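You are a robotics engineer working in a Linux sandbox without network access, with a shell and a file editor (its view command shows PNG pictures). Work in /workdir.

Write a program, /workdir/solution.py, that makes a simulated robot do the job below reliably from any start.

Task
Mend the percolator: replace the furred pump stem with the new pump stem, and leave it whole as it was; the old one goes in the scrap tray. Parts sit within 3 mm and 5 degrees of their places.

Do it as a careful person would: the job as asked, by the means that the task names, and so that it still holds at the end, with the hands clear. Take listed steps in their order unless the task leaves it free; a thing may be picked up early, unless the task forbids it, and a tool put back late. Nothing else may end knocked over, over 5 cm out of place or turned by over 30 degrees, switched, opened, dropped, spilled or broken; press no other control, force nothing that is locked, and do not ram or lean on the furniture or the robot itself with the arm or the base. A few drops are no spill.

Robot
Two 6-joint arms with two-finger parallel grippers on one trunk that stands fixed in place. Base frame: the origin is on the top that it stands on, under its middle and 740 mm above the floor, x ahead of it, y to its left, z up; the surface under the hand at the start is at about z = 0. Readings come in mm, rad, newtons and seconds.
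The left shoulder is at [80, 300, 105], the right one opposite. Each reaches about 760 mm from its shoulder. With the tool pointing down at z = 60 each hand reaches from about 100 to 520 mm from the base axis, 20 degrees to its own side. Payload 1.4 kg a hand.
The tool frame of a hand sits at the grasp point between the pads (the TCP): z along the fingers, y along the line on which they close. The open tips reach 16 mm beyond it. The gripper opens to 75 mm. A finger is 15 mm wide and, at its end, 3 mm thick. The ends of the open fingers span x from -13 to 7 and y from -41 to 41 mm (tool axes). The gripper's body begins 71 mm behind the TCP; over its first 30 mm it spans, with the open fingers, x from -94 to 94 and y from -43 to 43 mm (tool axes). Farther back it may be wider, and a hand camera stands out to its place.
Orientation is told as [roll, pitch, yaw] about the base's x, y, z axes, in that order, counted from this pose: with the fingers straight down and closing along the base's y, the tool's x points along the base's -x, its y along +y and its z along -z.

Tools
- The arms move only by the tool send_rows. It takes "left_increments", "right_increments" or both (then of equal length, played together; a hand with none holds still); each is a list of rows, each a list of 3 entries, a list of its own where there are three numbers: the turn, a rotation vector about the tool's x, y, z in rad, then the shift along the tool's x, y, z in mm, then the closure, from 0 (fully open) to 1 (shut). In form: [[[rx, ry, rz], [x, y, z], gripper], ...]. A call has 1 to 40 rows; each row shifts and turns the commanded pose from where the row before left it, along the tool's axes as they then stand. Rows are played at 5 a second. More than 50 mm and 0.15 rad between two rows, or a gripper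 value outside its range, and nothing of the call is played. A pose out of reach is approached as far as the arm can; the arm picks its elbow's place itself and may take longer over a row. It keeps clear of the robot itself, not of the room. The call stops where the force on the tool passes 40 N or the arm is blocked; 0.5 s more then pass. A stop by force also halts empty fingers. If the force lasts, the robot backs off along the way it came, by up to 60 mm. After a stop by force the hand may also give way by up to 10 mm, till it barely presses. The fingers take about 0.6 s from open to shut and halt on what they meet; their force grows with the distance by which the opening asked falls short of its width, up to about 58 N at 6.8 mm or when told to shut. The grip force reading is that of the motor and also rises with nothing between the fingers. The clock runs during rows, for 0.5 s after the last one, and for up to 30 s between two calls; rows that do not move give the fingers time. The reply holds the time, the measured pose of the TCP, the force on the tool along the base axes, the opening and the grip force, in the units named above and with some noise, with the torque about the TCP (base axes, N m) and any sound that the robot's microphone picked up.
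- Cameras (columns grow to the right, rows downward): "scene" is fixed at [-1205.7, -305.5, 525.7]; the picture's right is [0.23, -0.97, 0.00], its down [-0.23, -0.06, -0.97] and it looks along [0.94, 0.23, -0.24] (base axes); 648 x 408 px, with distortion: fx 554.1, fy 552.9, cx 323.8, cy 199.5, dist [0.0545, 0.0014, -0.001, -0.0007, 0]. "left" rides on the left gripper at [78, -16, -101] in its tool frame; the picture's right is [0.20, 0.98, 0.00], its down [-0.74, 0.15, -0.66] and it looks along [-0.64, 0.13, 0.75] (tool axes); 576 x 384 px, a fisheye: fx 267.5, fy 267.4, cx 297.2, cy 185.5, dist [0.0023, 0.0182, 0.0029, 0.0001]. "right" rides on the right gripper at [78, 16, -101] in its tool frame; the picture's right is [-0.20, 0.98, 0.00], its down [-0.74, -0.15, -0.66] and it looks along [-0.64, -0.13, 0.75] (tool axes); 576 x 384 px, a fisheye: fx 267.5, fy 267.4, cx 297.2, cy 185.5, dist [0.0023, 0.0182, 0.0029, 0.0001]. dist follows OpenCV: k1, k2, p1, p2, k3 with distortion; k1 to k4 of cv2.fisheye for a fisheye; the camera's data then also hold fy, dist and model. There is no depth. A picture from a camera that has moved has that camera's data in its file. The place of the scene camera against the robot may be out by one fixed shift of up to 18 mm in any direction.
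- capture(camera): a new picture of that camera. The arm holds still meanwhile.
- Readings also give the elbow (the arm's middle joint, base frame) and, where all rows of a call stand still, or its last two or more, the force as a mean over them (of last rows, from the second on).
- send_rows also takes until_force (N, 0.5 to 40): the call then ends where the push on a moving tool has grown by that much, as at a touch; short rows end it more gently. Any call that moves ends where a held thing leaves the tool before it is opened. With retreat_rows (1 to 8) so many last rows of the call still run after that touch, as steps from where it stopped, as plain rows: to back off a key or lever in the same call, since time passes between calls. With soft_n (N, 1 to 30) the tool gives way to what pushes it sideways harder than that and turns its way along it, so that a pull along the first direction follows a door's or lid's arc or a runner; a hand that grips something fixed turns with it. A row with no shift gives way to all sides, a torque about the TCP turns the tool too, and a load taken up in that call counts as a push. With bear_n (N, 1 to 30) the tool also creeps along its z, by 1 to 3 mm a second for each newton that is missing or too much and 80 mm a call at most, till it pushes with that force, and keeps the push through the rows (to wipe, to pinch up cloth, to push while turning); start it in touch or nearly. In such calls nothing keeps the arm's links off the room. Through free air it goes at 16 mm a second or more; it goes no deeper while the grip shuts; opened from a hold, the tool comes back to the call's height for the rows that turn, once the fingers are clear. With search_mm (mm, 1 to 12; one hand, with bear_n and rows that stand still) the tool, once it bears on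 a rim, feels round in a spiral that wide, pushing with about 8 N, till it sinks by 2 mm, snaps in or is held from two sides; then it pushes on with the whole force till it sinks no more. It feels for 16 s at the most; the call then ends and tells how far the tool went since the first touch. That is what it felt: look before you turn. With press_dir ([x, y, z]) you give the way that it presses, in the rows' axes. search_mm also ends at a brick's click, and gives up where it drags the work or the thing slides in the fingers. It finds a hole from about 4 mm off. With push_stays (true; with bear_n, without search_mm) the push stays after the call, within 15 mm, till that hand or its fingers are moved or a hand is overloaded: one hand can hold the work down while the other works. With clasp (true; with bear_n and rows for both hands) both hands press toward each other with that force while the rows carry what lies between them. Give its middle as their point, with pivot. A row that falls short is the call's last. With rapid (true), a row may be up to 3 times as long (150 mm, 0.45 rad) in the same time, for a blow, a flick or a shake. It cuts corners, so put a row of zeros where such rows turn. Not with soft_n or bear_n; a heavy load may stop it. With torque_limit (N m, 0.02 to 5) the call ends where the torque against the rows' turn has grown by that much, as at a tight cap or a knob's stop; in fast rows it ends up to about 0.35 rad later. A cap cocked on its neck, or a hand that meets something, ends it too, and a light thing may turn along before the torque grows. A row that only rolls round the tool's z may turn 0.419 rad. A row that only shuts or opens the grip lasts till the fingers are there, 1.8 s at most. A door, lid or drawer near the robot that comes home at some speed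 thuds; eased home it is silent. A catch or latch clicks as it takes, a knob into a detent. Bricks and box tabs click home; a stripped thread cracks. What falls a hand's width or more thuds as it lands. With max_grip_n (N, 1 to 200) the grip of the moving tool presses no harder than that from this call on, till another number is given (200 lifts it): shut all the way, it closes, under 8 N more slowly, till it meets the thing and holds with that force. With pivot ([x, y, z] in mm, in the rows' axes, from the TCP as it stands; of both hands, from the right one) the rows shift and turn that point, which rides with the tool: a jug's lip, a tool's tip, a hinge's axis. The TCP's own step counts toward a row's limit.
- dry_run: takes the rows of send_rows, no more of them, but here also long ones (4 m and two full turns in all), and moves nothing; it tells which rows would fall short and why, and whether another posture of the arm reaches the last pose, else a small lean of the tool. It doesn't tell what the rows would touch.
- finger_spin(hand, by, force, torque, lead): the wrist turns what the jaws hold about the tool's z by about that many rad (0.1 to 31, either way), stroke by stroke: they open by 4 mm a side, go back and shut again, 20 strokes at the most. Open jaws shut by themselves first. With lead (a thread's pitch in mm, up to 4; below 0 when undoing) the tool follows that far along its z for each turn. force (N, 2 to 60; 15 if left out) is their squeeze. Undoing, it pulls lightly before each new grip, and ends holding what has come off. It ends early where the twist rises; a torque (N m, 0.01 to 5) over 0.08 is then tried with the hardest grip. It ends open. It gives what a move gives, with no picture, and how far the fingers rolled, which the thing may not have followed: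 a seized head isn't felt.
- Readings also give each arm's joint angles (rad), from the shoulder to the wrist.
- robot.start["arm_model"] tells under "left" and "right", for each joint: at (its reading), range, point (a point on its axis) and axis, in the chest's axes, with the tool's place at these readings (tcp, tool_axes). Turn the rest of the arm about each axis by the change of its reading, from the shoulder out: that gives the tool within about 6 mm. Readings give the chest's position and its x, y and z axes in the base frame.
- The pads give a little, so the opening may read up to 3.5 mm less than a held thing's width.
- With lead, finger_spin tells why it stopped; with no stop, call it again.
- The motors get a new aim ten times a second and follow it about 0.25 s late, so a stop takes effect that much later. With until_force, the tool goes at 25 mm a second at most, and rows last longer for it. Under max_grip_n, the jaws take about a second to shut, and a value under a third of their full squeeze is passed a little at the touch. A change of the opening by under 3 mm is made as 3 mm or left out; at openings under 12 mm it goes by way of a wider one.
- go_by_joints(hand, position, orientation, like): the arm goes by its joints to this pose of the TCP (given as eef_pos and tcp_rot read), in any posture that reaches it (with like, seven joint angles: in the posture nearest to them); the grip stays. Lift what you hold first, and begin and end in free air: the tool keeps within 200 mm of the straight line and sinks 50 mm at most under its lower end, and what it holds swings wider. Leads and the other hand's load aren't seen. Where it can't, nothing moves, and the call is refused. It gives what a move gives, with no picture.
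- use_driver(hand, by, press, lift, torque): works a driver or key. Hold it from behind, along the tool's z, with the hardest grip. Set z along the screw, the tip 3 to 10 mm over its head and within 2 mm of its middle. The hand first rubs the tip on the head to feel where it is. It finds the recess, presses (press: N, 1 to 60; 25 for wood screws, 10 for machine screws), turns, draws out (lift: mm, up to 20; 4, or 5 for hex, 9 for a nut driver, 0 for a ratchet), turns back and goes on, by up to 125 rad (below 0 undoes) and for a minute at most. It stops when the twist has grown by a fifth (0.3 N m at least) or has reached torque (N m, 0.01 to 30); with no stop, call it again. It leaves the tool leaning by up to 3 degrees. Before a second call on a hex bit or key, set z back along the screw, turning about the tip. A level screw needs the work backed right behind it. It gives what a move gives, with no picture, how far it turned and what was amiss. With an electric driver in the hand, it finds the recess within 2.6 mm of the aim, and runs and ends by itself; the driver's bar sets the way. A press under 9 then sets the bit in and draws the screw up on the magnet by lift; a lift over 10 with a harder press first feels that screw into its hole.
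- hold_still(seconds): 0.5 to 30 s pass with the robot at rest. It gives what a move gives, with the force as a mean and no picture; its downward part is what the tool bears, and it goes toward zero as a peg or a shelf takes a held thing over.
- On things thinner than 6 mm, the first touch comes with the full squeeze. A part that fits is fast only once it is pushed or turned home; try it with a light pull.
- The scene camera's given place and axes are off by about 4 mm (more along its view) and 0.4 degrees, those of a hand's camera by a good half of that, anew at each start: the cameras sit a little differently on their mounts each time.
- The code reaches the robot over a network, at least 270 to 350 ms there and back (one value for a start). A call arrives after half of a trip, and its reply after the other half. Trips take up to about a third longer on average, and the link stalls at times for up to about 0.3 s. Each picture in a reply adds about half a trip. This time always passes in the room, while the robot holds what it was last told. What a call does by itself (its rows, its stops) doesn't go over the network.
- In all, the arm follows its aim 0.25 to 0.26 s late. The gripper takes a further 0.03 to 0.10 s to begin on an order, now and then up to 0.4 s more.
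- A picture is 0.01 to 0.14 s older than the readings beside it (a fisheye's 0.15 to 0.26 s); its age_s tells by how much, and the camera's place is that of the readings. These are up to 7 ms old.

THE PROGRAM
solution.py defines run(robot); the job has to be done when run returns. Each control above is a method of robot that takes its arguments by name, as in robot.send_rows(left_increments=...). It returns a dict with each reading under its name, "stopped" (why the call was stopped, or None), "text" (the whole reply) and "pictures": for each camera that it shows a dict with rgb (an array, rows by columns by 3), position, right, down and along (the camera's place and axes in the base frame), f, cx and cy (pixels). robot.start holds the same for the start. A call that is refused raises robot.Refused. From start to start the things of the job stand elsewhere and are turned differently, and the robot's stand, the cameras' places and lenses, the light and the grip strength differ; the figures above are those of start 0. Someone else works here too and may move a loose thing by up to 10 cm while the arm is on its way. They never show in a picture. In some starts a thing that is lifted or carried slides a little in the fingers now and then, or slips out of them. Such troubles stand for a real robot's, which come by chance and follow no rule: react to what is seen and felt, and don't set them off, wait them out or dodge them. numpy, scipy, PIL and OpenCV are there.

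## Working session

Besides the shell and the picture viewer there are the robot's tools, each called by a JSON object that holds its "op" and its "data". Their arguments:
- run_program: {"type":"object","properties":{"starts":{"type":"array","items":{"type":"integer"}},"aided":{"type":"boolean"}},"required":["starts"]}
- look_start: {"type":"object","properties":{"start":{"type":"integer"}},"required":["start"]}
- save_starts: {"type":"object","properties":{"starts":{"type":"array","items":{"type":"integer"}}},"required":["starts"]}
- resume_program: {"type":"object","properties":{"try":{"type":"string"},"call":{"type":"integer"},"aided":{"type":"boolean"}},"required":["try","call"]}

Start 0 reads:
time_s: 0.0
left_eef_pos: [398.3, 297.9, 130.8]
left_tcp_rot: [-0.004, -0.002, 0.002]
left_contact_force: [-0.1, 0.5, 0.5]
left_ft_torque: [0.0, 0.01, -0.04]
left_width: 75.0
left_grip_force: 0.1
left_joint angles: [0.005, 0.435, 0.0, 1.271, 1.435, 1.567, 0.005]
left_elbow: [190.9, 299.0, 345.1]
right_eef_pos: [306.7, -298.3, 130.6]
right_tcp_rot: [0.002, 0.002, 0.002]
right_contact_force: [-0.7, 0.9, 0.4]
right_ft_torque: [-0.01, -0.02, 0.01]
right_width: 75.0
right_grip_force: 0.1
right_joint angles: [0.005, 0.072, 0.0, 1.73, 1.344, 1.569, 0.003]
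right_elbow: [99.1, -300.1, 368.0]
chest position: [0.0, -0.1, 104.8]
chest axes: [[1.0, 0.0, 0.0], [0.0, 1.0, 0.0], [0.0, 0.0, 1.0]]
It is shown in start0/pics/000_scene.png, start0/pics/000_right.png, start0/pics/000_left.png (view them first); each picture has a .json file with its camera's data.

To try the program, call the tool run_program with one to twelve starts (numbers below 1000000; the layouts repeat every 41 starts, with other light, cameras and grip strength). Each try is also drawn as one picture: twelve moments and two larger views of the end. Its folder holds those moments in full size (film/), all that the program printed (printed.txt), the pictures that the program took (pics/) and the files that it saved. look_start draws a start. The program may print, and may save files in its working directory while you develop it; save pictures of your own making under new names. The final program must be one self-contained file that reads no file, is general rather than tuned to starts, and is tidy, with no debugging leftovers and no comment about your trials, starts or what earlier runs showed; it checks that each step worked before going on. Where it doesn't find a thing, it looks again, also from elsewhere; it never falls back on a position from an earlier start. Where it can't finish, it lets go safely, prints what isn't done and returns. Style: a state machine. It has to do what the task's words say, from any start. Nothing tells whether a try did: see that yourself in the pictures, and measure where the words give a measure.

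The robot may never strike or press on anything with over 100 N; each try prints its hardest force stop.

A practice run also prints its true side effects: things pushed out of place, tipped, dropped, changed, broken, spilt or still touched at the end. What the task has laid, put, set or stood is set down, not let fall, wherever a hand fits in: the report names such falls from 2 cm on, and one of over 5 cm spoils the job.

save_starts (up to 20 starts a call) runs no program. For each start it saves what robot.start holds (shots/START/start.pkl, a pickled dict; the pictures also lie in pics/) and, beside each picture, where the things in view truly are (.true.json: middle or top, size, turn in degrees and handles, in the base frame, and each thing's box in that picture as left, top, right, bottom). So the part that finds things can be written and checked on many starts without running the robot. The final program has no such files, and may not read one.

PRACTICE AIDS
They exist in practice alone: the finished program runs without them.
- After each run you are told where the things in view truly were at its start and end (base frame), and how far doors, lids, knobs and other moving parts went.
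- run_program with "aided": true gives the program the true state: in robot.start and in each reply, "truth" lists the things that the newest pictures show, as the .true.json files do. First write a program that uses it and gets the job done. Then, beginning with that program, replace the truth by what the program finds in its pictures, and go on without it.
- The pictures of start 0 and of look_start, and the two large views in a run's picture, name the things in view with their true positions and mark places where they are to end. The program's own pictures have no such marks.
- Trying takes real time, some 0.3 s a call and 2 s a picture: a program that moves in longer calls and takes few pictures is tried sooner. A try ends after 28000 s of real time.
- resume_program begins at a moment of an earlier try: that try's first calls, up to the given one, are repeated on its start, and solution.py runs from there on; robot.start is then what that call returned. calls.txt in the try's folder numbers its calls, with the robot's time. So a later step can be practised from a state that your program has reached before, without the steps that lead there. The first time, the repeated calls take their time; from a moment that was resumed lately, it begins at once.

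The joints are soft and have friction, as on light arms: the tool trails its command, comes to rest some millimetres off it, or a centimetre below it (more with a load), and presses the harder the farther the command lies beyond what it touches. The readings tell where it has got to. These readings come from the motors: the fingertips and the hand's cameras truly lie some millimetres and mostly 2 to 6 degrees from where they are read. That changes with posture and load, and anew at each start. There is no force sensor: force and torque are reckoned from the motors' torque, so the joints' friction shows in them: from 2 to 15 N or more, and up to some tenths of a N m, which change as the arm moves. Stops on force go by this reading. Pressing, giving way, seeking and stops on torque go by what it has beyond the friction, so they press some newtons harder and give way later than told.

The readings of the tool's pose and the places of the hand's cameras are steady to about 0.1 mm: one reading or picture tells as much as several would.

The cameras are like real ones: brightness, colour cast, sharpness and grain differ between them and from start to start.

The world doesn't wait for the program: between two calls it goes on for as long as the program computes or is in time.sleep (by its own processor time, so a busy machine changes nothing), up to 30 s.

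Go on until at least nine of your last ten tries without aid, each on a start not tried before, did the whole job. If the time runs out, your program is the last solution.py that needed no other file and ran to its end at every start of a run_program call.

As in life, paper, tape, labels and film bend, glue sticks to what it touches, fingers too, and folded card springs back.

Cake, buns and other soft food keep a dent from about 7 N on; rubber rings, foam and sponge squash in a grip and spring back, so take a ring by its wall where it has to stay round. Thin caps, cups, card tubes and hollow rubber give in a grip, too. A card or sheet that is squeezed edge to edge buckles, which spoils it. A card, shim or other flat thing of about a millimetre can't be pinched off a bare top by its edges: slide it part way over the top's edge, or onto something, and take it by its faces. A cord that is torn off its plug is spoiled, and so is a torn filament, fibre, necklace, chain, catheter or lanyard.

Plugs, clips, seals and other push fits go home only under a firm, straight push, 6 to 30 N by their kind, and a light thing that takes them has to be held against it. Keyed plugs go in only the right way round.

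```bash
cd /workdir; ls -laR . | head -60; cat start0/pics/*.json; nproc; free -g; python3 -c "import cv2, scipy, numpy; print(cv2.__version__, scipy.__version__, numpy.__version__)"
```

```text
.:
total 16
drwxr-xr-x  4 agent agent 4096 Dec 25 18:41 .
drwxr-xr-x 22 root  root  4096 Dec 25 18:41 ..
drwxr-xr-x  2 agent agent 4096 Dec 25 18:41 pics
drwxr-xr-x  3 agent agent 4096 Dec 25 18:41 start0

./pics:
total 8
drwxr-xr-x 2 agent agent 4096 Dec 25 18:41 .
drwxr-xr-x 4 agent agent 4096 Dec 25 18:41 ..

./start0:
total 12
drwxr-xr-x 3 agent agent 4096 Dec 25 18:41 .
drwxr-xr-x 4 agent agent 4096 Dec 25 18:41 ..
drwxr-xr-x 2 agent agent 4096 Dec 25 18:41 pics

./start0/pics:
total 944
drwxr-xr-x 2 agent agent   4096 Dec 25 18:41 .
drwxr-xr-x 3 agent agent   4096 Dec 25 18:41 ..
-rw-r--r-- 1 agent agent    270 Jan  1  1970 000_left.json
-rw-r--r-- 1 agent agent 239862 Jan  1  1970 000_left.png
-rw-r--r-- 1 agent agent    270 Jan  1  1970 000_right.json
-rw-r--r-- 1 agent agent 285731 Jan  1  1970 000_right.png
-rw-r--r-- 1 agent agent    275 Jan  1  1970 000_scene.json
-rw-r--r-- 1 agent agent 413903 Jan  1  1970 000_scene.png
{"position": [318.6, 282.0, 231.6], "right": [-0.205, 0.9788, -0.0018], "down": [0.7369, 0.1555, 0.6578], "along": [0.6441, 0.1335, -0.7532], "f": 267.5, "cx": 297.2, "cy": 185.5, "fy": 267.4, "dist": [0.0023, 0.0182, 0.0029, 0.0001], "model": "fisheye", "age_s": 0.243}{"position": [229.1, -282.5, 230.8], "right": [0.2006, 0.9797, 0.0035], "down": [0.7406, -0.154, 0.654], "along": [0.6413, -0.1286, -0.7564], "f": 267.5, "cx": 297.2, "cy": 185.5, "fy": 267.4, "dist": [0.0023, 0.0182, 0.0029, 0.0001], "model": "fisheye", "age_s": 0.222}{"position": [-1205.7, -305.5, 525.7], "right": [0.2339, -0.9723, 0.0], "down": [-0.2344, -0.0564, -0.9705], "along":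 [0.9436, 0.227, -0.2411], "f": 554.1, "cx": 323.8, "cy": 199.5, "fy": 552.9, "dist": [0.0545, 0.0014, -0.001, -0.0007, 0], "model": "radial", "age_s": 0.026}2
               total        used        free      shared  buff/cache   available
Mem:               3           0           3           0           0           3
Swap:              0           0           0
4.12.0 1.16.1 2.3.5
```

View /workdir/start0/pics/000_scene.png

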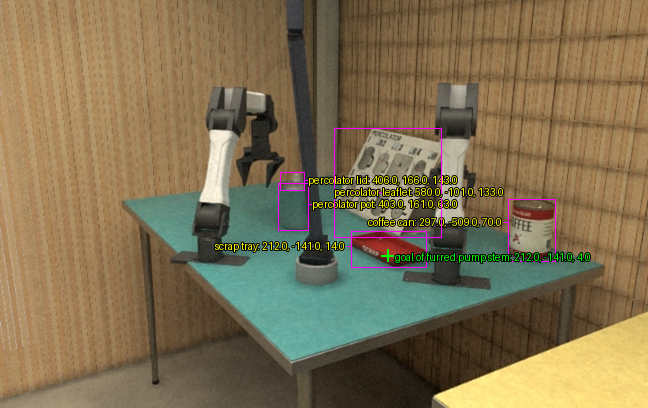

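View /workdir/start0/pics/000_right.png

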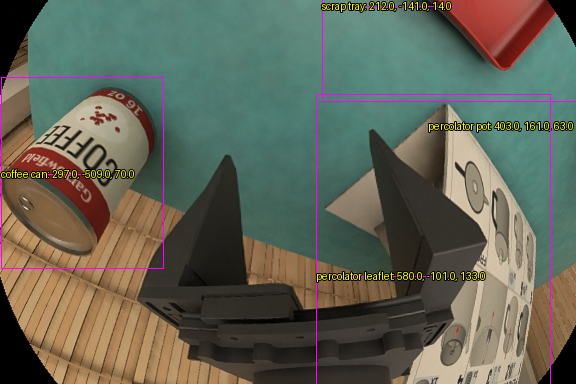

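View /workdir/start0/pics/000_left.png

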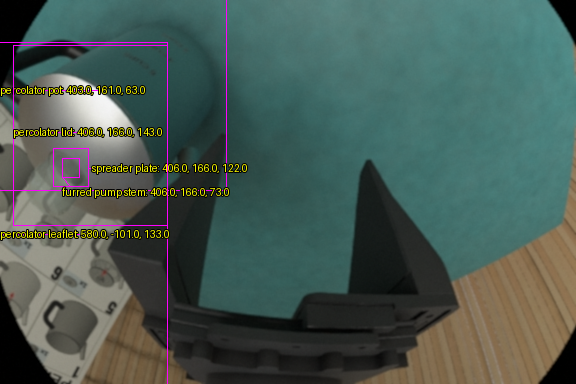

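{"op": "save_starts", "data": {"starts": [0,1,2,3,4,5,6,7,8,9,10,11,12,13,14,15,16,17,18,19]}}

```text
shots/0: start.pkl, pics/000_scene.true.json, pics/000_right.true.json, pics/000_left.true.json
shots/1: start.pkl, pics/000_scene.true.json, pics/000_right.true.json, pics/000_left.true.json
shots/2: start.pkl, pics/000_scene.true.json, pics/000_right.true.json, pics/000_left.true.json
shots/3: start.pkl, pics/000_scene.true.json, pics/000_right.true.json, pics/000_left.true.json
shots/4: start.pkl, pics/000_scene.true.json, pics/000_right.true.json, pics/000_left.true.json
shots/5: start.pkl, pics/000_scene.true.json, pics/000_right.true.json, pics/000_left.true.json
shots/6: start.pkl, pics/000_scene.true.json, pics/000_right.true.json, pics/000_left.true.json
shots/7: start.pkl, pics/000_scene.true.json, pics/000_right.true.json, pics/000_left.true.json
shots/8: start.pkl, pics/000_scene.true.json, pics/000_right.true.json, pics/000_left.true.json
shots/9: start.pkl, pics/000_scene.true.json, pics/000_right.true.json, pics/000_left.true.json
shots/10: start.pkl, pics/000_scene.true.json, pics/000_right.true.json, pics/000_left.true.json
shots/11: start.pkl, pics/000_scene.true.json, pics/000_right.true.json, pics/000_left.true.json
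shots/12: start.pkl, pics/000_scene.true.json, pics/000_right.true.json, pics/000_left.true.json
shots/13: start.pkl, pics/000_scene.true.json, pics/000_right.true.json, pics/000_left.true.json
shots/14: start.pkl, pics/000_scene.true.json, pics/000_right.true.json, pics/000_left.true.json
shots/15: start.pkl, pics/000_scene.true.json, pics/000_right.true.json, pics/000_left.true.json
shots/16: start.pkl, pics/000_scene.true.json, pics/000_right.true.json, pics/000_left.true.json
shots/17: start.pkl, pics/000_scene.true.json, pics/000_right.true.json, pics/000_left.true.json
shots/18: start.pkl, pics/000_scene.true.json, pics/000_right.true.json, pics/000_left.true.json
shots/19: start.pkl, pics/000_scene.true.json, pics/000_right.true.json, pics/000_left.true.json
```

{"op": "look_start", "data": {"start": 1}}

```text
time_s: 0.0
left_eef_pos: [398.5, 299.0, 118.7]
left_tcp_rot: [0.002, -0.002, 0.003]
left_contact_force: [0.3, -0.1, 0.8]
left_ft_torque: [-0.02, -0.04, 0.0]
left_width: 74.9
left_grip_force: 0.1
left_joint angles: [0.003, 0.429, 0.0, 1.325, 1.384, 1.573, 0.007]
left_elbow: [190.2, 299.0, 345.0]
right_eef_pos: [399.3, -297.6, 130.6]
right_tcp_rot: [0.006, -0.007, -0.002]
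right_contact_force: [-0.4, 0.4, -0.6]
right_ft_torque: [-0.01, -0.02, 0.0]
right_width: 74.9
right_grip_force: 0.1
right_joint angles: [0.003, 0.433, 0.0, 1.272, 1.428, 1.566, 0.005]
right_elbow: [191.1, -299.0, 344.9]
chest position: [-0.1, -0.2, 104.9]
chest axes: [[1.0, 0.0, 0.0], [0.0, 1.0, 0.0], [0.0, 0.0, 1.0]]
pictures: runs/002_start1/pics/000_scene.png, runs/002_start1/pics/000_right.png, runs/002_start1/pics/000_left.png
```

```bash
cd /workdir; ls shots/0 shots/0/pics; for c in scene right left; do cat shots/0/pics/000_$c.true.json; echo; done; python3 -c "
import pickle
d=pickle.load(open('shots/0/start.pkl','rb'))
for k,v in d.items():
    if k=='pictures':
        for c,p in v.items(): print(c,{a:(b if a!='rgb' else b.shape) for a,b in p.items()})
    else: print(k,repr(v))
"
```

```text
shots/0:
pics
start.pkl

shots/0/pics:
000_left.json
000_left.png
000_left.true.json
000_right.json
000_right.png
000_right.true.json
000_scene.json
000_scene.png
000_scene.true.json
{"time_s": 0.0, "things": [{"name": "percolator pot", "centre": [403.0, 161.0, 63.0], "size": [199.0, 116.0, 125.0], "yaw": -125.0, "tilt": 0, "foot_top_z": [0.0, 125.0], "box": [278, 183, 308, 230]}, {"name": "spreader plate", "centre": [406.0, 166.0, 122.0], "size": [88.0, 88.0, 15.0], "yaw": -125.0, "tilt": 0, "foot_top_z": [115.0, 130.0]}, {"name": "percolator lid", "centre": [406.0, 166.0, 143.0], "size": [108.0, 108.0, 47.0], "yaw": -125.0, "tilt": 0, "foot_top_z": [119.0, 166.0], "box": [280, 172, 304, 190]}, {"name": "furred pump stem", "centre": [406.0, 166.0, 73.0], "size": [60.0, 60.0, 137.0], "yaw": -125.0, "tilt": 0, "foot_top_z": [4.0, 141.0]}, {"name": "perc scrap", "top": [212.0, -141.0, 4.0], "size": [194.0, 104.0], "yaw": -135.0}, {"name": "coffee can", "centre": [297.0, -509.0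, 70.0], "size": [102.0, 97.0, 140.0], "yaw": -145.0, "tilt": 0, "foot_top_z": [0.0, 140.0], "box": [508, 199, 555, 261]}, {"name": "scrap tray", "centre": [212.0, -141.0, 14.0], "size": [200.0, 110.0, 28.0], "yaw": -135.0, "tilt": 0, "foot_top_z": [0.0, 28.0], "box": [351, 231, 426, 267]}, {"name": "percolator leaflet", "centre": [580.0, -101.0, 133.0], "size": [420.0, 193.0, 265.0], "yaw": -141.0, "tilt": 0, "foot_top_z": [0.0, 265.0], "box": [334, 128, 441, 237]}]}
{"time_s": 0.0, "things": [{"name": "percolator pot", "centre": [403.0, 161.0, 63.0], "size": [199.0, 116.0, 125.0], "yaw": -125.0, "tilt": 0, "foot_top_z": [0.0, 125.0], "box": [585, 91, 612, 160]}, {"name": "spreader plate", "centre": [406.0, 166.0, 122.0], "size": [88.0, 88.0, 15.0], "yaw": -125.0, "tilt": 0, "foot_top_z": [115.0, 130.0]}, {"name": "percolator lid", "centre": [406.0, 166.0, 143.0], "size": [108.0, 108.0, 47.0], "yaw": -125.0, "tilt": 0, "foot_top_z": [119.0, 166.0]}, {"name": "furred pump stem", "centre": [406.0, 166.0, 73.0], "size": [60.0, 60.0, 137.0], "yaw": -125.0, "tilt": 0, "foot_top_z": [4.0, 141.0]}, {"name": "perc scrap", "top": [212.0, -141.0, 4.0], "size": [194.0, 104.0], "yaw": -135.0}, {"name": "coffee can", "centre": [297.0, -509.0, 70.0], "size": [102.0, 97.0, 140.0], "yaw": -145.0, "tilt": 0, "foot_top_z": [0.0, 140.0], "box": [1, 77, 163, 268]}, {"name": "scrap tray", "centre": [212.0, -141.0, 14.0], "size": [200.0, 110.0, 28.0], "yaw": -135.0, "tilt": 0, "foot_top_z": [0.0, 28.0], "box": [322, -129, 600, 101]}, {"name": "percolator leaflet", "centre": [580.0, -101.0, 133.0], "size": [420.0, 193.0, 265.0], "yaw": -141.0, "tilt": 0, "foot_top_z": [0.0, 265.0], "box": [316, 94, 550, 453]}]}
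{"time_s": 0.0, "things": [{"name": "percolator pot", "centre": [403.0, 161.0, 63.0], "size": [199.0, 116.0, 125.0], "yaw": -125.0, "tilt": 0, "foot_top_z": [0.0, 125.0], "box": [-18, -7, 226, 190]}, {"name": "spreader plate", "centre": [406.0, 166.0, 122.0], "size": [88.0, 88.0, 15.0], "yaw": -125.0, "tilt": 0, "foot_top_z": [115.0, 130.0], "box": [53, 148, 88, 186]}, {"name": "percolator lid", "centre": [406.0, 166.0, 143.0], "size": [108.0, 108.0, 47.0], "yaw": -125.0, "tilt": 0, "foot_top_z": [119.0, 166.0], "box": [13, 45, 167, 225]}, {"name": "furred pump stem", "centre": [406.0, 166.0, 73.0], "size": [60.0, 60.0, 137.0], "yaw": -125.0, "tilt": 0, "foot_top_z": [4.0, 141.0], "box": [62, 158, 79, 177]}, {"name": "perc scrap", "top": [212.0, -141.0, 4.0], "size": [194.0, 104.0], "yaw": -135.0}, {"name": "coffee can", "centre": [297.0, -509.0, 70.0], "size": [102.0, 97.0, 140.0], "yaw": -145.0, "tilt": 0, "foot_top_z": [0.0, 140.0]}, {"name": "scrap tray", "centre": [212.0, -141.0, 14.0], "size": [200.0, 110.0, 28.0], "yaw": -135.0, "tilt": 0, "foot_top_z": [0.0, 28.0]}, {"name": "percolator leaflet", "centre": [580.0, -101.0, 133.0], "size": [420.0, 193.0, 265.0], "yaw": -141.0, "tilt": 0, "foot_top_z": [0.0, 265.0], "box": [-9, 42, 167, 431]}]}
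stopped None
text 'time_s: 0.0\nleft_eef_pos: [398.3, 297.9, 130.8]\nleft_tcp_rot: [-0.004, -0.002, 0.002]\nleft_contact_force: [-0.1, 0.5, 0.5]\nleft_ft_torque: [0.0, 0.01, -0.04]\nleft_width: 75.0\nleft_grip_force: 0.1\nleft_joint angles: [0.005, 0.435, 0.0, 1.271, 1.435, 1.567, 0.005]\nleft_elbow: [190.9, 299.0, 345.1]\nright_eef_pos: [306.7, -298.3, 130.6]\nright_tcp_rot: [0.002, 0.002, 0.002]\nright_contact_force: [-0.7, 0.9, 0.4]\nright_ft_torque: [-0.01, -0.02, 0.01]\nright_width: 75.0\nright_grip_force: 0.1\nright_joint angles: [0.005, 0.072, 0.0, 1.73, 1.344, 1.569, 0.003]\nright_elbow: [99.1, -300.1, 368.0]\nchest position: [0.0, -0.1, 104.8]\nchest axes: [[1.0, 0.0, 0.0], [0.0, 1.0, 0.0], [0.0, 0.0, 1.0]]'
time_s 0.0
left_eef_pos [398.3, 297.9, 130.8]
left_tcp_rot [-0.004, -0.002, 0.002]
left_contact_force [-0.1, 0.5, 0.5]
left_ft_torque [0.0, 0.01, -0.04]
left_width 75.0
left_grip_force 0.1
left_joint angles [0.005, 0.435, 0.0, 1.271, 1.435, 1.567, 0.005]
left_elbow [190.9, 299.0, 345.1]
right_eef_pos [306.7, -298.3, 130.6]
right_tcp_rot [0.002, 0.002, 0.002]
right_contact_force [-0.7, 0.9, 0.4]
right_ft_torque [-0.01, -0.02, 0.01]
right_width 75.0
right_grip_force 0.1
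right_joint angles [0.005, 0.072, 0.0, 1.73, 1.344, 1.569, 0.003]
right_elbow [99.1, -300.1, 368.0]
chest position [0.0, -0.1, 104.8]
chest axes [[1.0, 0.0, 0.0], [0.0, 1.0, 0.0], [0.0, 0.0, 1.0]]
scene {'position': array([-1205.7,  -305.5,   525.7]), 'right': array([ 0.2339, -0.9723,  0.    ]), 'down': array([-0.2344, -0.0564, -0.9705]), 'along': array([ 0.9436,  0.227 , -0.2411]), 'f': 554.1, 'cx': 323.8, 'cy': 199.5, 'fy': 552.9, 'dist': array([ 0.0545,  0.0014, -0.001 , -0.0007,  0.    ]), 'model': 'radial', 'age_s': 0.026, 'rgb': (408, 648, 3)}
right {'position': array([ 229.1, -282.5,  230.8]), 'right': array([0.2006, 0.9797, 0.0035]), 'down': array([ 0.7406, -0.154 ,  0.654 ]), 'along': array([ 0.6413, -0.1286, -0.7564]), 'f': 267.5, 'cx': 297.2, 'cy': 185.5, 'fy': 267.4, 'dist': array([0.0023, 0.0182, 0.0029, 0.0001]), 'model': 'fisheye', 'age_s': 0.222, 'rgb': (384, 576, 3)}
left {'position': array([318.6, 282. , 231.6]), 'right': array([-0.205 ,  0.9788, -0.0018]), 'down': array([0.7369, 0.1555, 0.6578]), 'along': array([ 0.6441,  0.1335, -0.7532]), 'f': 267.5, 'cx': 297.2, 'cy': 185.5, 'fy': 267.4, 'dist': array([0.0023, 0.0182, 0.0029, 0.0001]), 'model': 'fisheye', 'age_s': 0.243, 'rgb': (384, 576, 3)}
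arm_model {'left': {'at': [0.00454, 0.43441, 0.0, 1.27095, 1.43414, 1.56748, 0.00593], 'range': [[-2.58309, 3.01942], [-1.53589, 2.05949], [0.0, 0.0], [0.03491, 3.05433], [-1.53589, 1.53589], [0.03491, 3.10669], [-2.05949, 2.05949]], 'point': [[60.0, 300.0, -40.9], [80.0, 299.9, 0.0], [80.0, 299.9, 0.0], [191.1, 299.4, 239.5], [441.9, 298.2, 266.1], [481.6, 298.1, 192.2], [442.2, 298.1, 156.8]], 'axis': [[0.0, 0.0, -1.0], [0.0046, 1.0, 0.0], [0.0, 0.0, 0.0], [0.0046, 1.0, 0.0], [0.0046, 1.0, 0.0], [1.0, -0.0046, 0.0021], [-0.0021, 0.0034, 1.0]], 'slides': [False, False, False, False, False, False, False], 'tcp': [398.5, 297.6, 25.7], 'tool_axes': [[-1.0, -0.0014, -0.0021], [-0.0014, 1.0, -0.0034], [0.0021, -0.0034, -1.0]]}, 'right': {'at': [0.00524, 0.07191, 0.0, 1.7291, 1.34303, 1.56853, 0.00332], 'range': [[-2.58309, 3.01942], [-1.53589, 2.05949], [0.0, 0.0], [0.03491, 3.05433], [-1.53589, 1.53589], [0.03491, 3.10669], [-2.05949, 2.05949]], 'point': [[60.0, -300.0, -40.9], [80.0, -299.9, 0.0], [80.0, -299.9, 0.0], [99.0, -299.8, 263.4], [351.2, -298.5, 265.9], [390.5, -298.3, 191.8], [350.9, -298.4, 156.6]], 'axis': [[0.0, 0.0, 1.0], [-0.0052, 1.0, 0.0], [0.0, 0.0, 0.0], [-0.0052, 1.0, 0.0], [-0.0052, 1.0, 0.0], [-1.0, -0.0052, 0.0025], [-0.0025, 0.0022, -1.0]], 'slides': [False, False, False, False, False, False, False], 'tcp': [306.6, -298.2, 25.7], 'tool_axes': [[-1.0, -0.0019, 0.0025], [-0.0019, 1.0, 0.0022], [-0.0025, 0.0022, -1.0]]}}
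```

{"op": "save_starts", "data": {"starts": [20,21,22,23,24,25,26,27,28,29,30,31,32,33,34,35,36,37,38,39]}}

```text
shots/20: start.pkl, pics/000_scene.true.json, pics/000_right.true.json, pics/000_left.true.json
shots/21: start.pkl, pics/000_scene.true.json, pics/000_right.true.json, pics/000_left.true.json
shots/22: start.pkl, pics/000_scene.true.json, pics/000_right.true.json, pics/000_left.true.json
shots/23: start.pkl, pics/000_scene.true.json, pics/000_right.true.json, pics/000_left.true.json
shots/24: start.pkl, pics/000_scene.true.json, pics/000_right.true.json, pics/000_left.true.json
shots/25: start.pkl, pics/000_scene.true.json, pics/000_right.true.json, pics/000_left.true.json
shots/26: start.pkl, pics/000_scene.true.json, pics/000_right.true.json, pics/000_left.true.json
shots/27: start.pkl, pics/000_scene.true.json, pics/000_right.true.json, pics/000_left.true.json
shots/28: start.pkl, pics/000_scene.true.json, pics/000_right.true.json, pics/000_left.true.json
shots/29: start.pkl, pics/000_scene.true.json, pics/000_right.true.json, pics/000_left.true.json
shots/30: start.pkl, pics/000_scene.true.json, pics/000_right.true.json, pics/000_left.true.json
shots/31: start.pkl, pics/000_scene.true.json, pics/000_right.true.json, pics/000_left.true.json
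shots/32: start.pkl, pics/000_scene.true.json, pics/000_right.true.json, pics/000_left.true.json
shots/33: start.pkl, pics/000_scene.true.json, pics/000_right.true.json, pics/000_left.true.json
shots/34: start.pkl, pics/000_scene.true.json, pics/000_right.true.json, pics/000_left.true.json
shots/35: start.pkl, pics/000_scene.true.json, pics/000_right.true.json, pics/000_left.true.json
shots/36: start.pkl, pics/000_scene.true.json, pics/000_right.true.json, pics/000_left.true.json
shots/37: start.pkl, pics/000_scene.true.json, pics/000_right.true.json, pics/000_left.true.json
shots/38: start.pkl, pics/000_scene.true.json, pics/000_right.true.json, pics/000_left.true.json
shots/39: start.pkl, pics/000_scene.true.json, pics/000_right.true.json, pics/000_left.true.json
```

View /workdir/runs/002_start1/pics/000_scene.png

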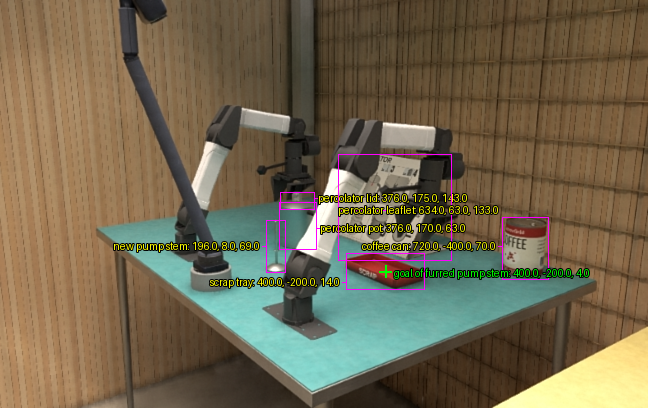

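```bash
cd /workdir; cat > tab.py <<'E'
import json,pickle,glob
import numpy as np
for s in range(41):
    try: d=pickle.load(open(f'shots/{s}/start.pkl','rb'))
    except: continue
    T={}
    for c in ['scene','left','right']:
        for t in json.load(open(f'shots/{s}/pics/000_{c}.true.json'))['things']:
            T.setdefault(t['name'],t)
    print(s,'L',d['left_eef_pos'],'R',d['right_eef_pos'],'cam',d['pictures']['scene']['position'])
    for n,t in T.items():
        if n in('perc scrap',): continue
        print('    ',n,t.get('centre'),t['size'],t['yaw'],t.get('foot_top_z'))
E
python3 tab.py | head -120
```

```text
0 L [398.3, 297.9, 130.8] R [306.7, -298.3, 130.6] cam [-1205.7  -305.5   525.7]
     percolator pot [403.0, 161.0, 63.0] [199.0, 116.0, 125.0] -125.0 [0.0, 125.0]
     spreader plate [406.0, 166.0, 122.0] [88.0, 88.0, 15.0] -125.0 [115.0, 130.0]
     percolator lid [406.0, 166.0, 143.0] [108.0, 108.0, 47.0] -125.0 [119.0, 166.0]
     furred pump stem [406.0, 166.0, 73.0] [60.0, 60.0, 137.0] -125.0 [4.0, 141.0]
     coffee can [297.0, -509.0, 70.0] [102.0, 97.0, 140.0] -145.0 [0.0, 140.0]
     scrap tray [212.0, -141.0, 14.0] [200.0, 110.0, 28.0] -135.0 [0.0, 28.0]
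     percolator leaflet [580.0, -101.0, 133.0] [420.0, 193.0, 265.0] -141.0 [0.0, 265.0]
1 L [398.5, 299.0, 118.7] R [399.3, -297.6, 130.6] cam [ -564.7 -1237.1   517.6]
     percolator pot [376.0, 170.0, 63.0] [199.0, 116.0, 125.0] -85.0 [0.0, 125.0]
     new pump stem [196.0, 8.0, 69.0] [60.0, 60.0, 137.0] -50.0 [0.0, 137.0]
     spreader plate [376.0, 175.0, 122.0] [88.0, 88.0, 15.0] -85.0 [115.0, 130.0]
     percolator lid [376.0, 175.0, 143.0] [108.0, 108.0, 47.0] -85.0 [119.0, 166.0]
     furred pump stem [376.0, 175.0, 73.0] [60.0, 60.0, 137.0] -85.0 [4.0, 141.0]
     scrap tray [400.0, -200.0, 14.0] [200.0, 110.0, 28.0] -90.0 [0.0, 28.0]
     percolator leaflet [634.0, 63.0, 133.0] [420.0, 193.0, 265.0] -91.0 [0.0, 265.0]
     coffee can [720.0, -400.0, 70.0] [102.0, 97.0, 140.0] -100.0 [0.0, 140.0]
2 L [399.1, 297.9, 121.8] R [400.1, -298.4, 130.3] cam [-148.1 -736.3  477.8]
     percolator pot [288.0, 59.0, 63.0] [199.0, 116.0, 125.0] -61.0 [0.0, 125.0]
     new pump stem [74.0, -111.0, 69.0] [60.0, 60.0, 137.0] 42.0 [0.0, 137.0]
     percolator lid [285.0, 65.0, 143.0] [108.0, 108.0, 47.0] -61.0 [119.0, 166.0]
     scrap tray [367.0, -269.0, 14.0] [200.0, 110.0, 28.0] 36.0 [0.0, 28.0]
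     percolator leaflet [620.0, -65.0, 133.0] [420.0, 193.0, 265.0] -97.0 [0.0, 265.0]
     coffee can [720.0, -500.0, 70.0] [102.0, 97.0, 140.0] -100.0 [0.0, 140.0]
3 L [398.1, 297.7, 131.4] R [397.3, -298.1, 131.1] cam [-293.2 1362.1  606.8]
     percolator pot [314.0, 126.0, 63.0] [199.0, 116.0, 125.0] -46.0 [0.0, 125.0]
     new pump stem [395.0, -69.0, 69.0] [60.0, 60.0, 137.0] -128.0 [0.0, 137.0]
     percolator lid [309.0, 130.0, 143.0] [108.0, 108.0, 47.0] -46.0 [119.0, 166.0]
     scrap tray [311.0, -226.0, 14.0] [200.0, 110.0, 28.0] -179.0 [0.0, 28.0]
     coffee can [670.0, -450.0, 70.0] [102.0, 97.0, 140.0] -100.0 [0.0, 140.0]
     percolator leaflet [637.0, 30.0, 133.0] [420.0, 193.0, 265.0] -94.0 [0.0, 265.0]
4 L [396.8, 297.7, 132.7] R [398.8, -298.2, 130.9] cam [153.2 862.8 361.2]
     percolator pot [281.0, 106.0, 63.0] [199.0, 116.0, 125.0] -29.0 [0.0, 125.0]
     new pump stem [242.0, -50.0, 69.0] [60.0, 60.0, 137.0] -68.0 [0.0, 137.0]
     percolator lid [276.0, 109.0, 143.0] [108.0, 108.0, 47.0] -29.0 [119.0, 166.0]
     scrap tray [400.0, -200.0, 14.0] [200.0, 110.0, 28.0] -90.0 [0.0, 28.0]
     percolator leaflet [619.0, 173.0, 133.0] [420.0, 193.0, 265.0] -98.0 [0.0, 265.0]
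     coffee can [720.0, -400.0, 70.0] [102.0, 97.0, 140.0] -100.0 [0.0, 140.0]
5 L [398.3, 297.8, 133.4] R [399.1, -298.1, 130.8] cam [-765.5 -159.   524.3]
     percolator pot [429.0, 186.0, 63.0] [199.0, 116.0, 125.0] -97.0 [0.0, 125.0]
     new pump stem [269.0, 100.0, 69.0] [60.0, 60.0, 137.0] 21.0 [0.0, 137.0]
     spreader plate [430.0, 192.0, 122.0] [88.0, 88.0, 15.0] -97.0 [115.0, 130.0]
     percolator lid [430.0, 192.0, 143.0] [108.0, 108.0, 47.0] -97.0 [119.0, 166.0]
     furred pump stem [430.0, 192.0, 73.0] [60.0, 60.0, 137.0] -97.0 [4.0, 141.0]
     coffee can [297.0, -509.0, 70.0] [102.0, 97.0, 140.0] -145.0 [0.0, 140.0]
     scrap tray [212.0, -141.0, 14.0] [200.0, 110.0, 28.0] -135.0 [0.0, 28.0]
     percolator leaflet [622.0, -99.0, 133.0] [420.0, 193.0, 265.0] -124.0 [0.0, 265.0]
6 L [399.2, 297.7, 116.0] R [398.8, -297.9, 130.4] cam [-529.3 -745.1  628.1]
     percolator pot [321.0, 145.0, 63.0] [199.0, 116.0, 125.0] -55.0 [0.0, 125.0]
     new pump stem [216.0, -125.0, 69.0] [60.0, 60.0, 137.0] 72.0 [0.0, 137.0]
     percolator lid [318.0, 150.0, 143.0] [108.0, 108.0, 47.0] -55.0 [119.0, 166.0]
     scrap tray [400.0, -200.0, 14.0] [200.0, 110.0, 28.0] -90.0 [0.0, 28.0]
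     percolator leaflet [588.0, 142.0, 133.0] [420.0, 193.0, 265.0] -98.0 [0.0, 265.0]
     coffee can [720.0, -400.0, 70.0] [102.0, 97.0, 140.0] -100.0 [0.0, 140.0]
7 L [399.0, 297.9, 121.0] R [398.8, -297.7, 130.9] cam [ -654.5 -1181.2   780.8]
     percolator pot [259.0, 99.0, 63.0] [199.0, 116.0, 125.0] -114.0 [0.0, 125.0]
     new pump stem [103.0, -119.0, 69.0] [60.0, 60.0, 137.0] -162.0 [0.0, 137.0]
     percolator lid [261.0, 105.0, 143.0] [108.0, 108.0, 47.0] -114.0 [119.0, 166.0]
     percolator leaflet [573.0, 304.0, 133.0] [420.0, 193.0, 265.0] -88.0 [0.0, 265.0]
     scrap tray [350.0, -150.0, 14.0] [200.0, 110.0, 28.0] -90.0 [0.0, 28.0]
     coffee can [670.0, -350.0, 70.0] [102.0, 97.0, 140.0] -100.0 [0.0, 140.0]
8 L [398.7, 297.5, 131.1] R [398.8, -297.8, 130.9] cam [-513.  -437.5  507.8]
     percolator pot [209.0, -25.0, 63.0] [199.0, 116.0, 125.0] -102.0 [0.0, 125.0]
     new pump stem [238.0, -204.0, 69.0] [60.0, 60.0, 137.0] 86.0 [0.0, 137.0]
     percolator lid [211.0, -19.0, 143.0] [108.0, 108.0, 47.0] -102.0 [119.0, 166.0]
     scrap tray [400.0, -300.0, 14.0] [200.0, 110.0, 28.0] -90.0 [0.0, 28.0]
     percolator leaflet [540.0, 48.0, 133.0] [420.0, 193.0, 265.0] -107.0 [0.0, 265.0]
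     coffee can [720.0, -500.0, 70.0] [102.0, 97.0, 140.0] -100.0 [0.0, 140.0]
9 L [399.1, 298.0, 119.3] R [400.1, -298.1, 130.5] cam [-408.4  443.1  418.9]
     percolator pot [282.0, 138.0, 63.0] [199.0, 116.0, 125.0] -144.0 [0.0, 125.0]
     new pump stem [246.0, -100.0, 69.0] [60.0, 60.0, 137.0] 9.0 [0.0, 137.0]
     percolator lid [286.0, 141.0, 143.0] [108.0, 108.0, 47.0] -144.0 [119.0, 166.0]
     scrap tray [400.0, -200.0, 14.0] [200.0, 110.0, 28.0] -90.0 [0.0, 28.0]
     percolator leaflet [607.0, 261.0, 133.0] [420.0, 193.0, 265.0] -71.0 [0.0, 265.0]
     coffee can [720.0, -400.0, 70.0] [102.0, 97.0, 140.0] -100.0 [0.0, 140.0]
10 L [398.2, 298.0, 132.6] R [398.3, -297.7, 130.8] cam [-1213.7  2061.3   690.3]
     percolator pot [371.0, 117.0, 63.0] [199.0, 116.0, 125.0] -96.0 [0.0, 125.0]
     new pump stem [202.0, -281.0, 69.0] [60.0, 60.0, 137.0] -11.0 [0.0, 137.0]
     spreader plate [371.0, 123.0, 122.0] [88.0, 88.0, 15.0] -96.0 [115.0, 130.0]
     percolator lid [371.0, 123.0, 143.0] [108.0, 108.0, 47.0] -96.0 [119.0, 166.0]
     furred pump stem [371.0, 123.0, 73.0] [60.0, 60.0, 137.0] -96.0 [4.0, 141.0]
     scrap tray [392.0, -136.0, 14.0] [200.0, 110.0, 28.0] -14.0 [0.0, 28.0]
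     percolator leaflet [625.0, -17.0, 133.0] [420.0, 193.0, 265.0] -90.0 [0.0, 265.0]
     coffee can [720.0, -500.0, 70.0] [102.0, 97.0, 140.0] -100.0 [0.0, 140.0]
11 L [399.4, 297.8, 115.6] R [398.8, -297.7, 131.0] cam [-881.2 -913.1  788.4]
     percolator pot [312.0, 154.0, 63.0] [199.0, 116.0, 125.0] -57.0 [0.0, 125.0]
     new pump stem [289.0, -35.0, 69.0] [60.0, 60.0, 137.0] -51.0 [0.0, 137.0]
     percolator lid [309.0, 159.0, 143.0] [108.0, 108.0, 47.0] -57.0 [119.0, 166.0]
     scrap tray [400.0, -200.0, 14.0] [200.0, 110.0, 28.0] -90.0 [0.0, 28.0]
     percolator leaflet [638.0, 266.0, 133.0] [420.0, 193.0, 265.0] -101.0 [0.0, 265.0]
     coffee can [720.0, -400.0, 70.0] [102.0, 97.0, 140.0] -100.0 [0.0, 140.0]
12 L [397.6, 298.0, 135.7] R [398.4, -298.1, 130.7] cam [ 64.1 877.7 372.6]
     percolator pot [325.0, 123.0, 63.0] [199.0, 116.0, 125.0] -103.0 [0.0, 125.0]
     new pump stem [258.0, -171.0, 69.0] [60.0, 60.0, 137.0] 133.0 [0.0, 137.0]
     spreader plate [326.0, 129.0, 122.0] [88.0, 88.0, 15.0] -103.0 [115.0, 130.0]
     percolator lid [326.0, 129.0, 143.0] [108.0, 108.0, 47.0] -103.0 [119.0, 166.0]
     scrap tray [400.0, -200.0, 14.0] [200.0, 110.0, 28.0] -90.0 [0.0, 28.0]
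     percolator leaflet [599.0, 278.0, 133.0] [420.0, 193.0, 265.0] -84.0 [0.0, 265.0]
     coffee can [720.0, -400.0, 70.0] [102.0, 97.0, 140.0] -100.0 [0.0, 140.0]
13 L [307.0, 297.7, 132.3] R [398.1, -298.1, 131.0] cam [-475.  -940.6  537.1]
     percolator pot [179.0, 152.0, 63.0] [199.0, 116.0, 125.0] -99.0 [0.0, 125.0]
     new pump stem [66.0, -160.0, 69.0] [60.0, 60.0, 137.0] -2.0 [0.0, 137.0]
     percolator lid [180.0, 157.0, 143.0] [108.0, 108.0, 47.0] -99.0 [119.0, 166.0]
     scrap tray [300.0, -200.0, 14.0] [200.0, 110.0, 28.0] -90.0 [0.0, 28.0]
     percolator leaflet [474.0, 204.0, 133.0] [420.0, 193.0, 265.0] -92.0 [0.0, 265.0]
     coffee can [620.0, -400.0, 70.0] [102.0, 97.0, 140.0] -100.0 [0.0, 140.0]
14 L [398.0, 297.7, 136.0] R [396.6, -298.0, 131.3] cam [-841.9  887.2  665.4]
     percolator pot [348.0, 123.0, 63.0] [199.0, 116.0, 125.0] -129.0 [0.0, 125.0]
     new pump stem [215.0, -59.0, 69.0] [60.0, 60.0, 137.0] 70.0 [0.0, 137.0]
     spreader plate [352.0, 127.0, 122.0] [88.0, 88.0, 15.0] -129.0 [115.0, 130.0]
     percolator lid [352.0, 127.0, 143.0] [108.0, 108.0, 47.0] -129.0 [119.0, 166.0]
     furred pump stem [352.0, 127.0, 73.0] [60.0, 60.0, 137.0] -129.0 [4.0, 141.0]
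     scrap tray [400.0, -200.0, 14.0] [200.0, 110.0, 28.0] -90.0 [0.0, 28.0]
     coffee can [720.0, -400.0, 70.0] [102.0, 97.0, 140.0] -100.0 [0.0, 140.0]
     percolator leaflet [650.0, 27.0, 133.0] [420.0, 193.0, 265.0] -75.0 [0.0, 265.0]
15 L [397.7, 297.9, 131.5] R [397.7, -298.0, 131.1] cam [-53.  697.1 326.8]
     percolator pot [292.0, 134.0, 63.0] [199.0, 116.0, 125.0] -146.0 [0.0, 125.0]
     new pump stem [208.0, -148.0, 69.0] [60.0, 60.0, 137.0] -79.0 [0.0, 137.0]
     percolator lid [297.0, 137.0, 143.0] [108.0, 108.0, 47.0] -146.0 [119.0, 166.0]
     scrap tray [350.0, -150.0, 14.0] [200.0, 110.0, 28.0] -90.0 [0.0, 28.0]Traceback (most recent call last):
  File "/workdir/tab.py", line 13, in <module>
    print('    ',n,t.get('centre'),t['size'],t['yaw'],t.get('foot_top_z'))
    ~~~~~^^^^^^^^^^^^^^^^^^^^^^^^^^^^^^^^^^^^^^^^^^^^^^^^^^^^^^^^^^^^^^^^^
BrokenPipeError: [Errno 32] Broken pipe
```

{"op": "save_starts", "data": {"starts": [40]}}

```text
shots/40: start.pkl, pics/000_scene.true.json, pics/000_right.true.json, pics/000_left.true.json
```

```bash
cd /workdir; cat > tab.py <<'E'
import json,pickle,glob
import numpy as np, cv2
import matplotlib
E
python3 -c "import matplotlib; print(matplotlib.__version__)"; pip list 2>/dev/null | head -50
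cat > tab.py <<'E'
import json,pickle,glob
import numpy as np
def truth(s):
    T={}
    for c in ['scene','left','right']:
        for t in json.load(open(f'shots/{s}/pics/000_{c}.true.json'))['things']:
            T.setdefault(t['name'],t)
    return T
if __name__=='__main__':
  for s in range(41):
    d=pickle.load(open(f'shots/{s}/start.pkl','rb'))
    T=truth(s)
    def f(n):
        if n not in T: return '      -      '
        t=T[n]; return '%4d,%4d,%4d'%(t['centre'][0],t['centre'][1],t['yaw'])
    print('%2d'%s,'Lx%d Rx%d'%(d['left_eef_pos'][0],d['right_eef_pos'][0]),'lid',f('percolator lid'),'new',f('new pump stem'),'tray',f('scrap tray'),'leaf',f('percolator leaflet'),'can',f('coffee can'),'cam',d['pictures']['scene']['position'].astype(int), set(T)-{'percolator lid','new pump stem','scrap tray','percolator leaflet','coffee can','perc scrap','percolator pot','spreader plate','furred pump stem'} or '', {(tuple(t['size'])) for n,t in T.items() if 'percolator pot' in n or 'stem' in n}-{(199,116,125),(60,60,137)} or '')
E
python3 tab.py
```

```text
 0 Lx398 Rx306 lid  406, 166,-125 new       -       tray  212,-141,-135 leaf  580,-101,-141 can  297,-509,-145 cam [-1205  -305   525]  
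 1 Lx398 Rx399 lid  376, 175, -85 new  196,   8, -50 tray  400,-200, -90 leaf  634,  63, -91 can  720,-400,-100 cam [ -564 -1237   517]  
 2 Lx399 Rx400 lid  285,  65, -61 new   74,-111,  42 tray  367,-269,  36 leaf  620, -65, -97 can  720,-500,-100 cam [-148 -736  477]  
 3 Lx398 Rx397 lid  309, 130, -46 new  395, -69,-128 tray  311,-226,-179 leaf  637,  30, -94 can  670,-450,-100 cam [-293 1362  606]  
 4 Lx396 Rx398 lid  276, 109, -29 new  242, -50, -68 tray  400,-200, -90 leaf  619, 173, -98 can  720,-400,-100 cam [153 862 361]  
 5 Lx398 Rx399 lid  430, 192, -97 new  269, 100,  21 tray  212,-141,-135 leaf  622, -99,-124 can  297,-509,-145 cam [-765 -159  524]  
 6 Lx399 Rx398 lid  318, 150, -55 new  216,-125,  72 tray  400,-200, -90 leaf  588, 142, -98 can  720,-400,-100 cam [-529 -745  628]  
 7 Lx399 Rx398 lid  261, 105,-114 new  103,-119,-162 tray  350,-150, -90 leaf  573, 304, -88 can  670,-350,-100 cam [ -654 -1181   780]  
 8 Lx398 Rx398 lid  211, -19,-102 new  238,-204,  86 tray  400,-300, -90 leaf  540,  48,-107 can  720,-500,-100 cam [-513 -437  507]  
 9 Lx399 Rx400 lid  286, 141,-144 new  246,-100,   9 tray  400,-200, -90 leaf  607, 261, -71 can  720,-400,-100 cam [-408  443  418]  
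10 Lx398 Rx398 lid  371, 123, -96 new  202,-281, -11 tray  392,-136, -14 leaf  625, -17, -90 can  720,-500,-100 cam [-1213  2061   690]  
11 Lx399 Rx398 lid  309, 159, -57 new  289, -35, -51 tray  400,-200, -90 leaf  638, 266,-101 can  720,-400,-100 cam [-881 -913  788]  
12 Lx397 Rx398 lid  326, 129,-103 new  258,-171, 133 tray  400,-200, -90 leaf  599, 278, -84 can  720,-400,-100 cam [ 64 877 372]  
13 Lx307 Rx398 lid  180, 157, -99 new   66,-160,  -2 tray  300,-200, -90 leaf  474, 204, -92 can  620,-400,-100 cam [-475 -940  537]  
14 Lx398 Rx396 lid  352, 127,-129 new  215, -59,  70 tray  400,-200, -90 leaf  650,  27, -75 can  720,-400,-100 cam [-841  887  665]  
15 Lx397 Rx397 lid  297, 137,-146 new  208,-148, -79 tray  350,-150, -90 leaf  610, 104, -82 can  670,-350,-100 cam [-53 697 326]  
16 Lx307 Rx398 lid  349, 180,-120 new  157, 145,  41 tray  350,-150, -90 leaf  591, 281, -95 can  670,-350,-100 cam [-180 -617  481]  
17 Lx398 Rx398 lid  290, 146, -59 new  200, -67,  80 tray  400,-100, -90 leaf  593, 349, -94 can  720,-300,-100 cam [-674 -663  570]  
18 Lx399 Rx398 lid  314,  89,-102 new  198, -86,-137 tray  400,-300, -90 leaf  579, 174, -86 can  720,-500,-100 cam [104 807 329]  
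19 Lx396 Rx397 lid  352, 181, -76 new       -       tray  350,-150, -90 leaf  607, 135,-100 can  670,-350,-100 cam [-1395 -1942  1057]  
20 Lx398 Rx398 lid  340, 165,-113 new  154,  42, -32 tray  350,-150, -90 leaf  605, 202, -77 can  670,-350,-100 cam [ 37 709 523]  
21 Lx398 Rx399 lid  202,   4,-102 new  197,-179,-125 tray  400,-300, -90 leaf  524,  64,-105 can  720,-500,-100 cam [-498 -517  493]  
22 Lx399 Rx398 lid  177,  69,-164 new  446,  69,-155 tray  334,-202,-174 leaf  612,  41, -89 can  720,-400,-100 cam [ -681 -1754   863]  
23 Lx398 Rx398 lid  315, 112, -66 new  139,  50,  85 tray  297,-110, 175 leaf  584, 216, -75 can  670,-350,-100 cam [-49 720 457]  
24 Lx398 Rx398 lid  256, 123,-124 new  246,-108,  89 tray  400,-200, -90 leaf  625, 120, -84 can  720,-400,-100 cam [114 181 999]  
25 Lx397 Rx398 lid  348, 125,-151 new  267,-113,  12 tray  400,-200, -90 leaf  669, 133, -96 can  720,-400,-100 cam [-970 2214 1012]  
26 Lx399 Rx398 lid  355, 111,-157 new   39, 105, 107 tray  177,-106,-135 leaf  556, -18,-143 can  262,-474,-145 cam [-1209     7   431]  
27 Lx398 Rx397 lid  332, 162, -32 new  249,-129, 171 tray  400,-200, -90 leaf  612, 183, -79 can  720,-400,-100 cam [-1333  1985   897]  
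28 Lx399 Rx397 lid  285,  62, -84 new  226,-169,  87 tray  400,-300, -90 leaf  635, 153, -86 can  720,-500,-100 cam [  43 -849  461]  
29 Lx399 Rx399 lid  209,  27, -67 new  365, 101,-103 tray  400,-300, -90 leaf  632, -21, -79 can  720,-500,-100 cam [-262  507 1158]  
30 Lx399 Rx399 lid  277,  59, -88 new  223,-289,-114 tray  400,-300, -90 leaf  513, 188, -84 can  720,-500,-100 cam [-303  632  444]  
31 Lx396 Rx398 lid  416, 157,-110 new   64, 113,   0 tray  212,-141,-135 leaf  661, -26,-153 can  297,-509,-145 cam [-467  115  512]  
32 Lx397 Rx397 lid  326,  93, -22 new       -       tray  372,-147,-116 leaf  632,  45, -87 can  720,-400,-100 cam [ -44 1029  550]  
33 Lx398 Rx399 lid  299, 112,-105 new  115, -55,  58 tray  350,-150, -90 leaf  552, 299,-100 can  670,-350,-100 cam [ 61 915 463]  
34 Lx398 Rx397 lid  371, 171,-124 new  133,  65,  82 tray  400,-100, -90 leaf  638, 293, -99 can  720,-300,-100 cam [-525 -699  696]  
35 Lx399 Rx397 lid  273, 105, -60 new  134,-202,  91 tray  400,-200, -90 leaf  584, 247, -99 can  720,-400,-100 cam [-551 -826  498]  
36 Lx399 Rx399 lid  348, 150, -20 new  265, -40, -64 tray  400,-200, -90 leaf  642, 259, -83 can  720,-400,-100 cam [-194  713  352]  
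37 Lx399 Rx399 lid  321, 159,-157 new       -       tray  400,-200, -90 leaf  634, 253, -86 can  720,-400,-100 cam [-689 1278  569]  
38 Lx398 Rx397 lid       -       new  236,-170, -25 tray  400,-300, -90 leaf  620,  75,-100 can  720,-500,-100 cam [-148 1047  603]  
39 Lx398 Rx398 lid  246,  77, -35 new  428,  61,-161 tray  359,-165,  92 leaf  670, 182, -99 can  720,-400,-100 cam [297 908 354]  
40 Lx397 Rx398 lid       -       new  283, -92,  89 tray  400,-200, -90 leaf  595, 146, -96 can  720,-400,-100 cam [-117 1473  741]  Traceback (most recent call last):
  File "<string>", line 1, in <module>
    import matplotlib; print(matplotlib.__version__)
    ^^^^^^^^^^^^^^^^^
ModuleNotFoundError: No module named 'matplotlib'
```

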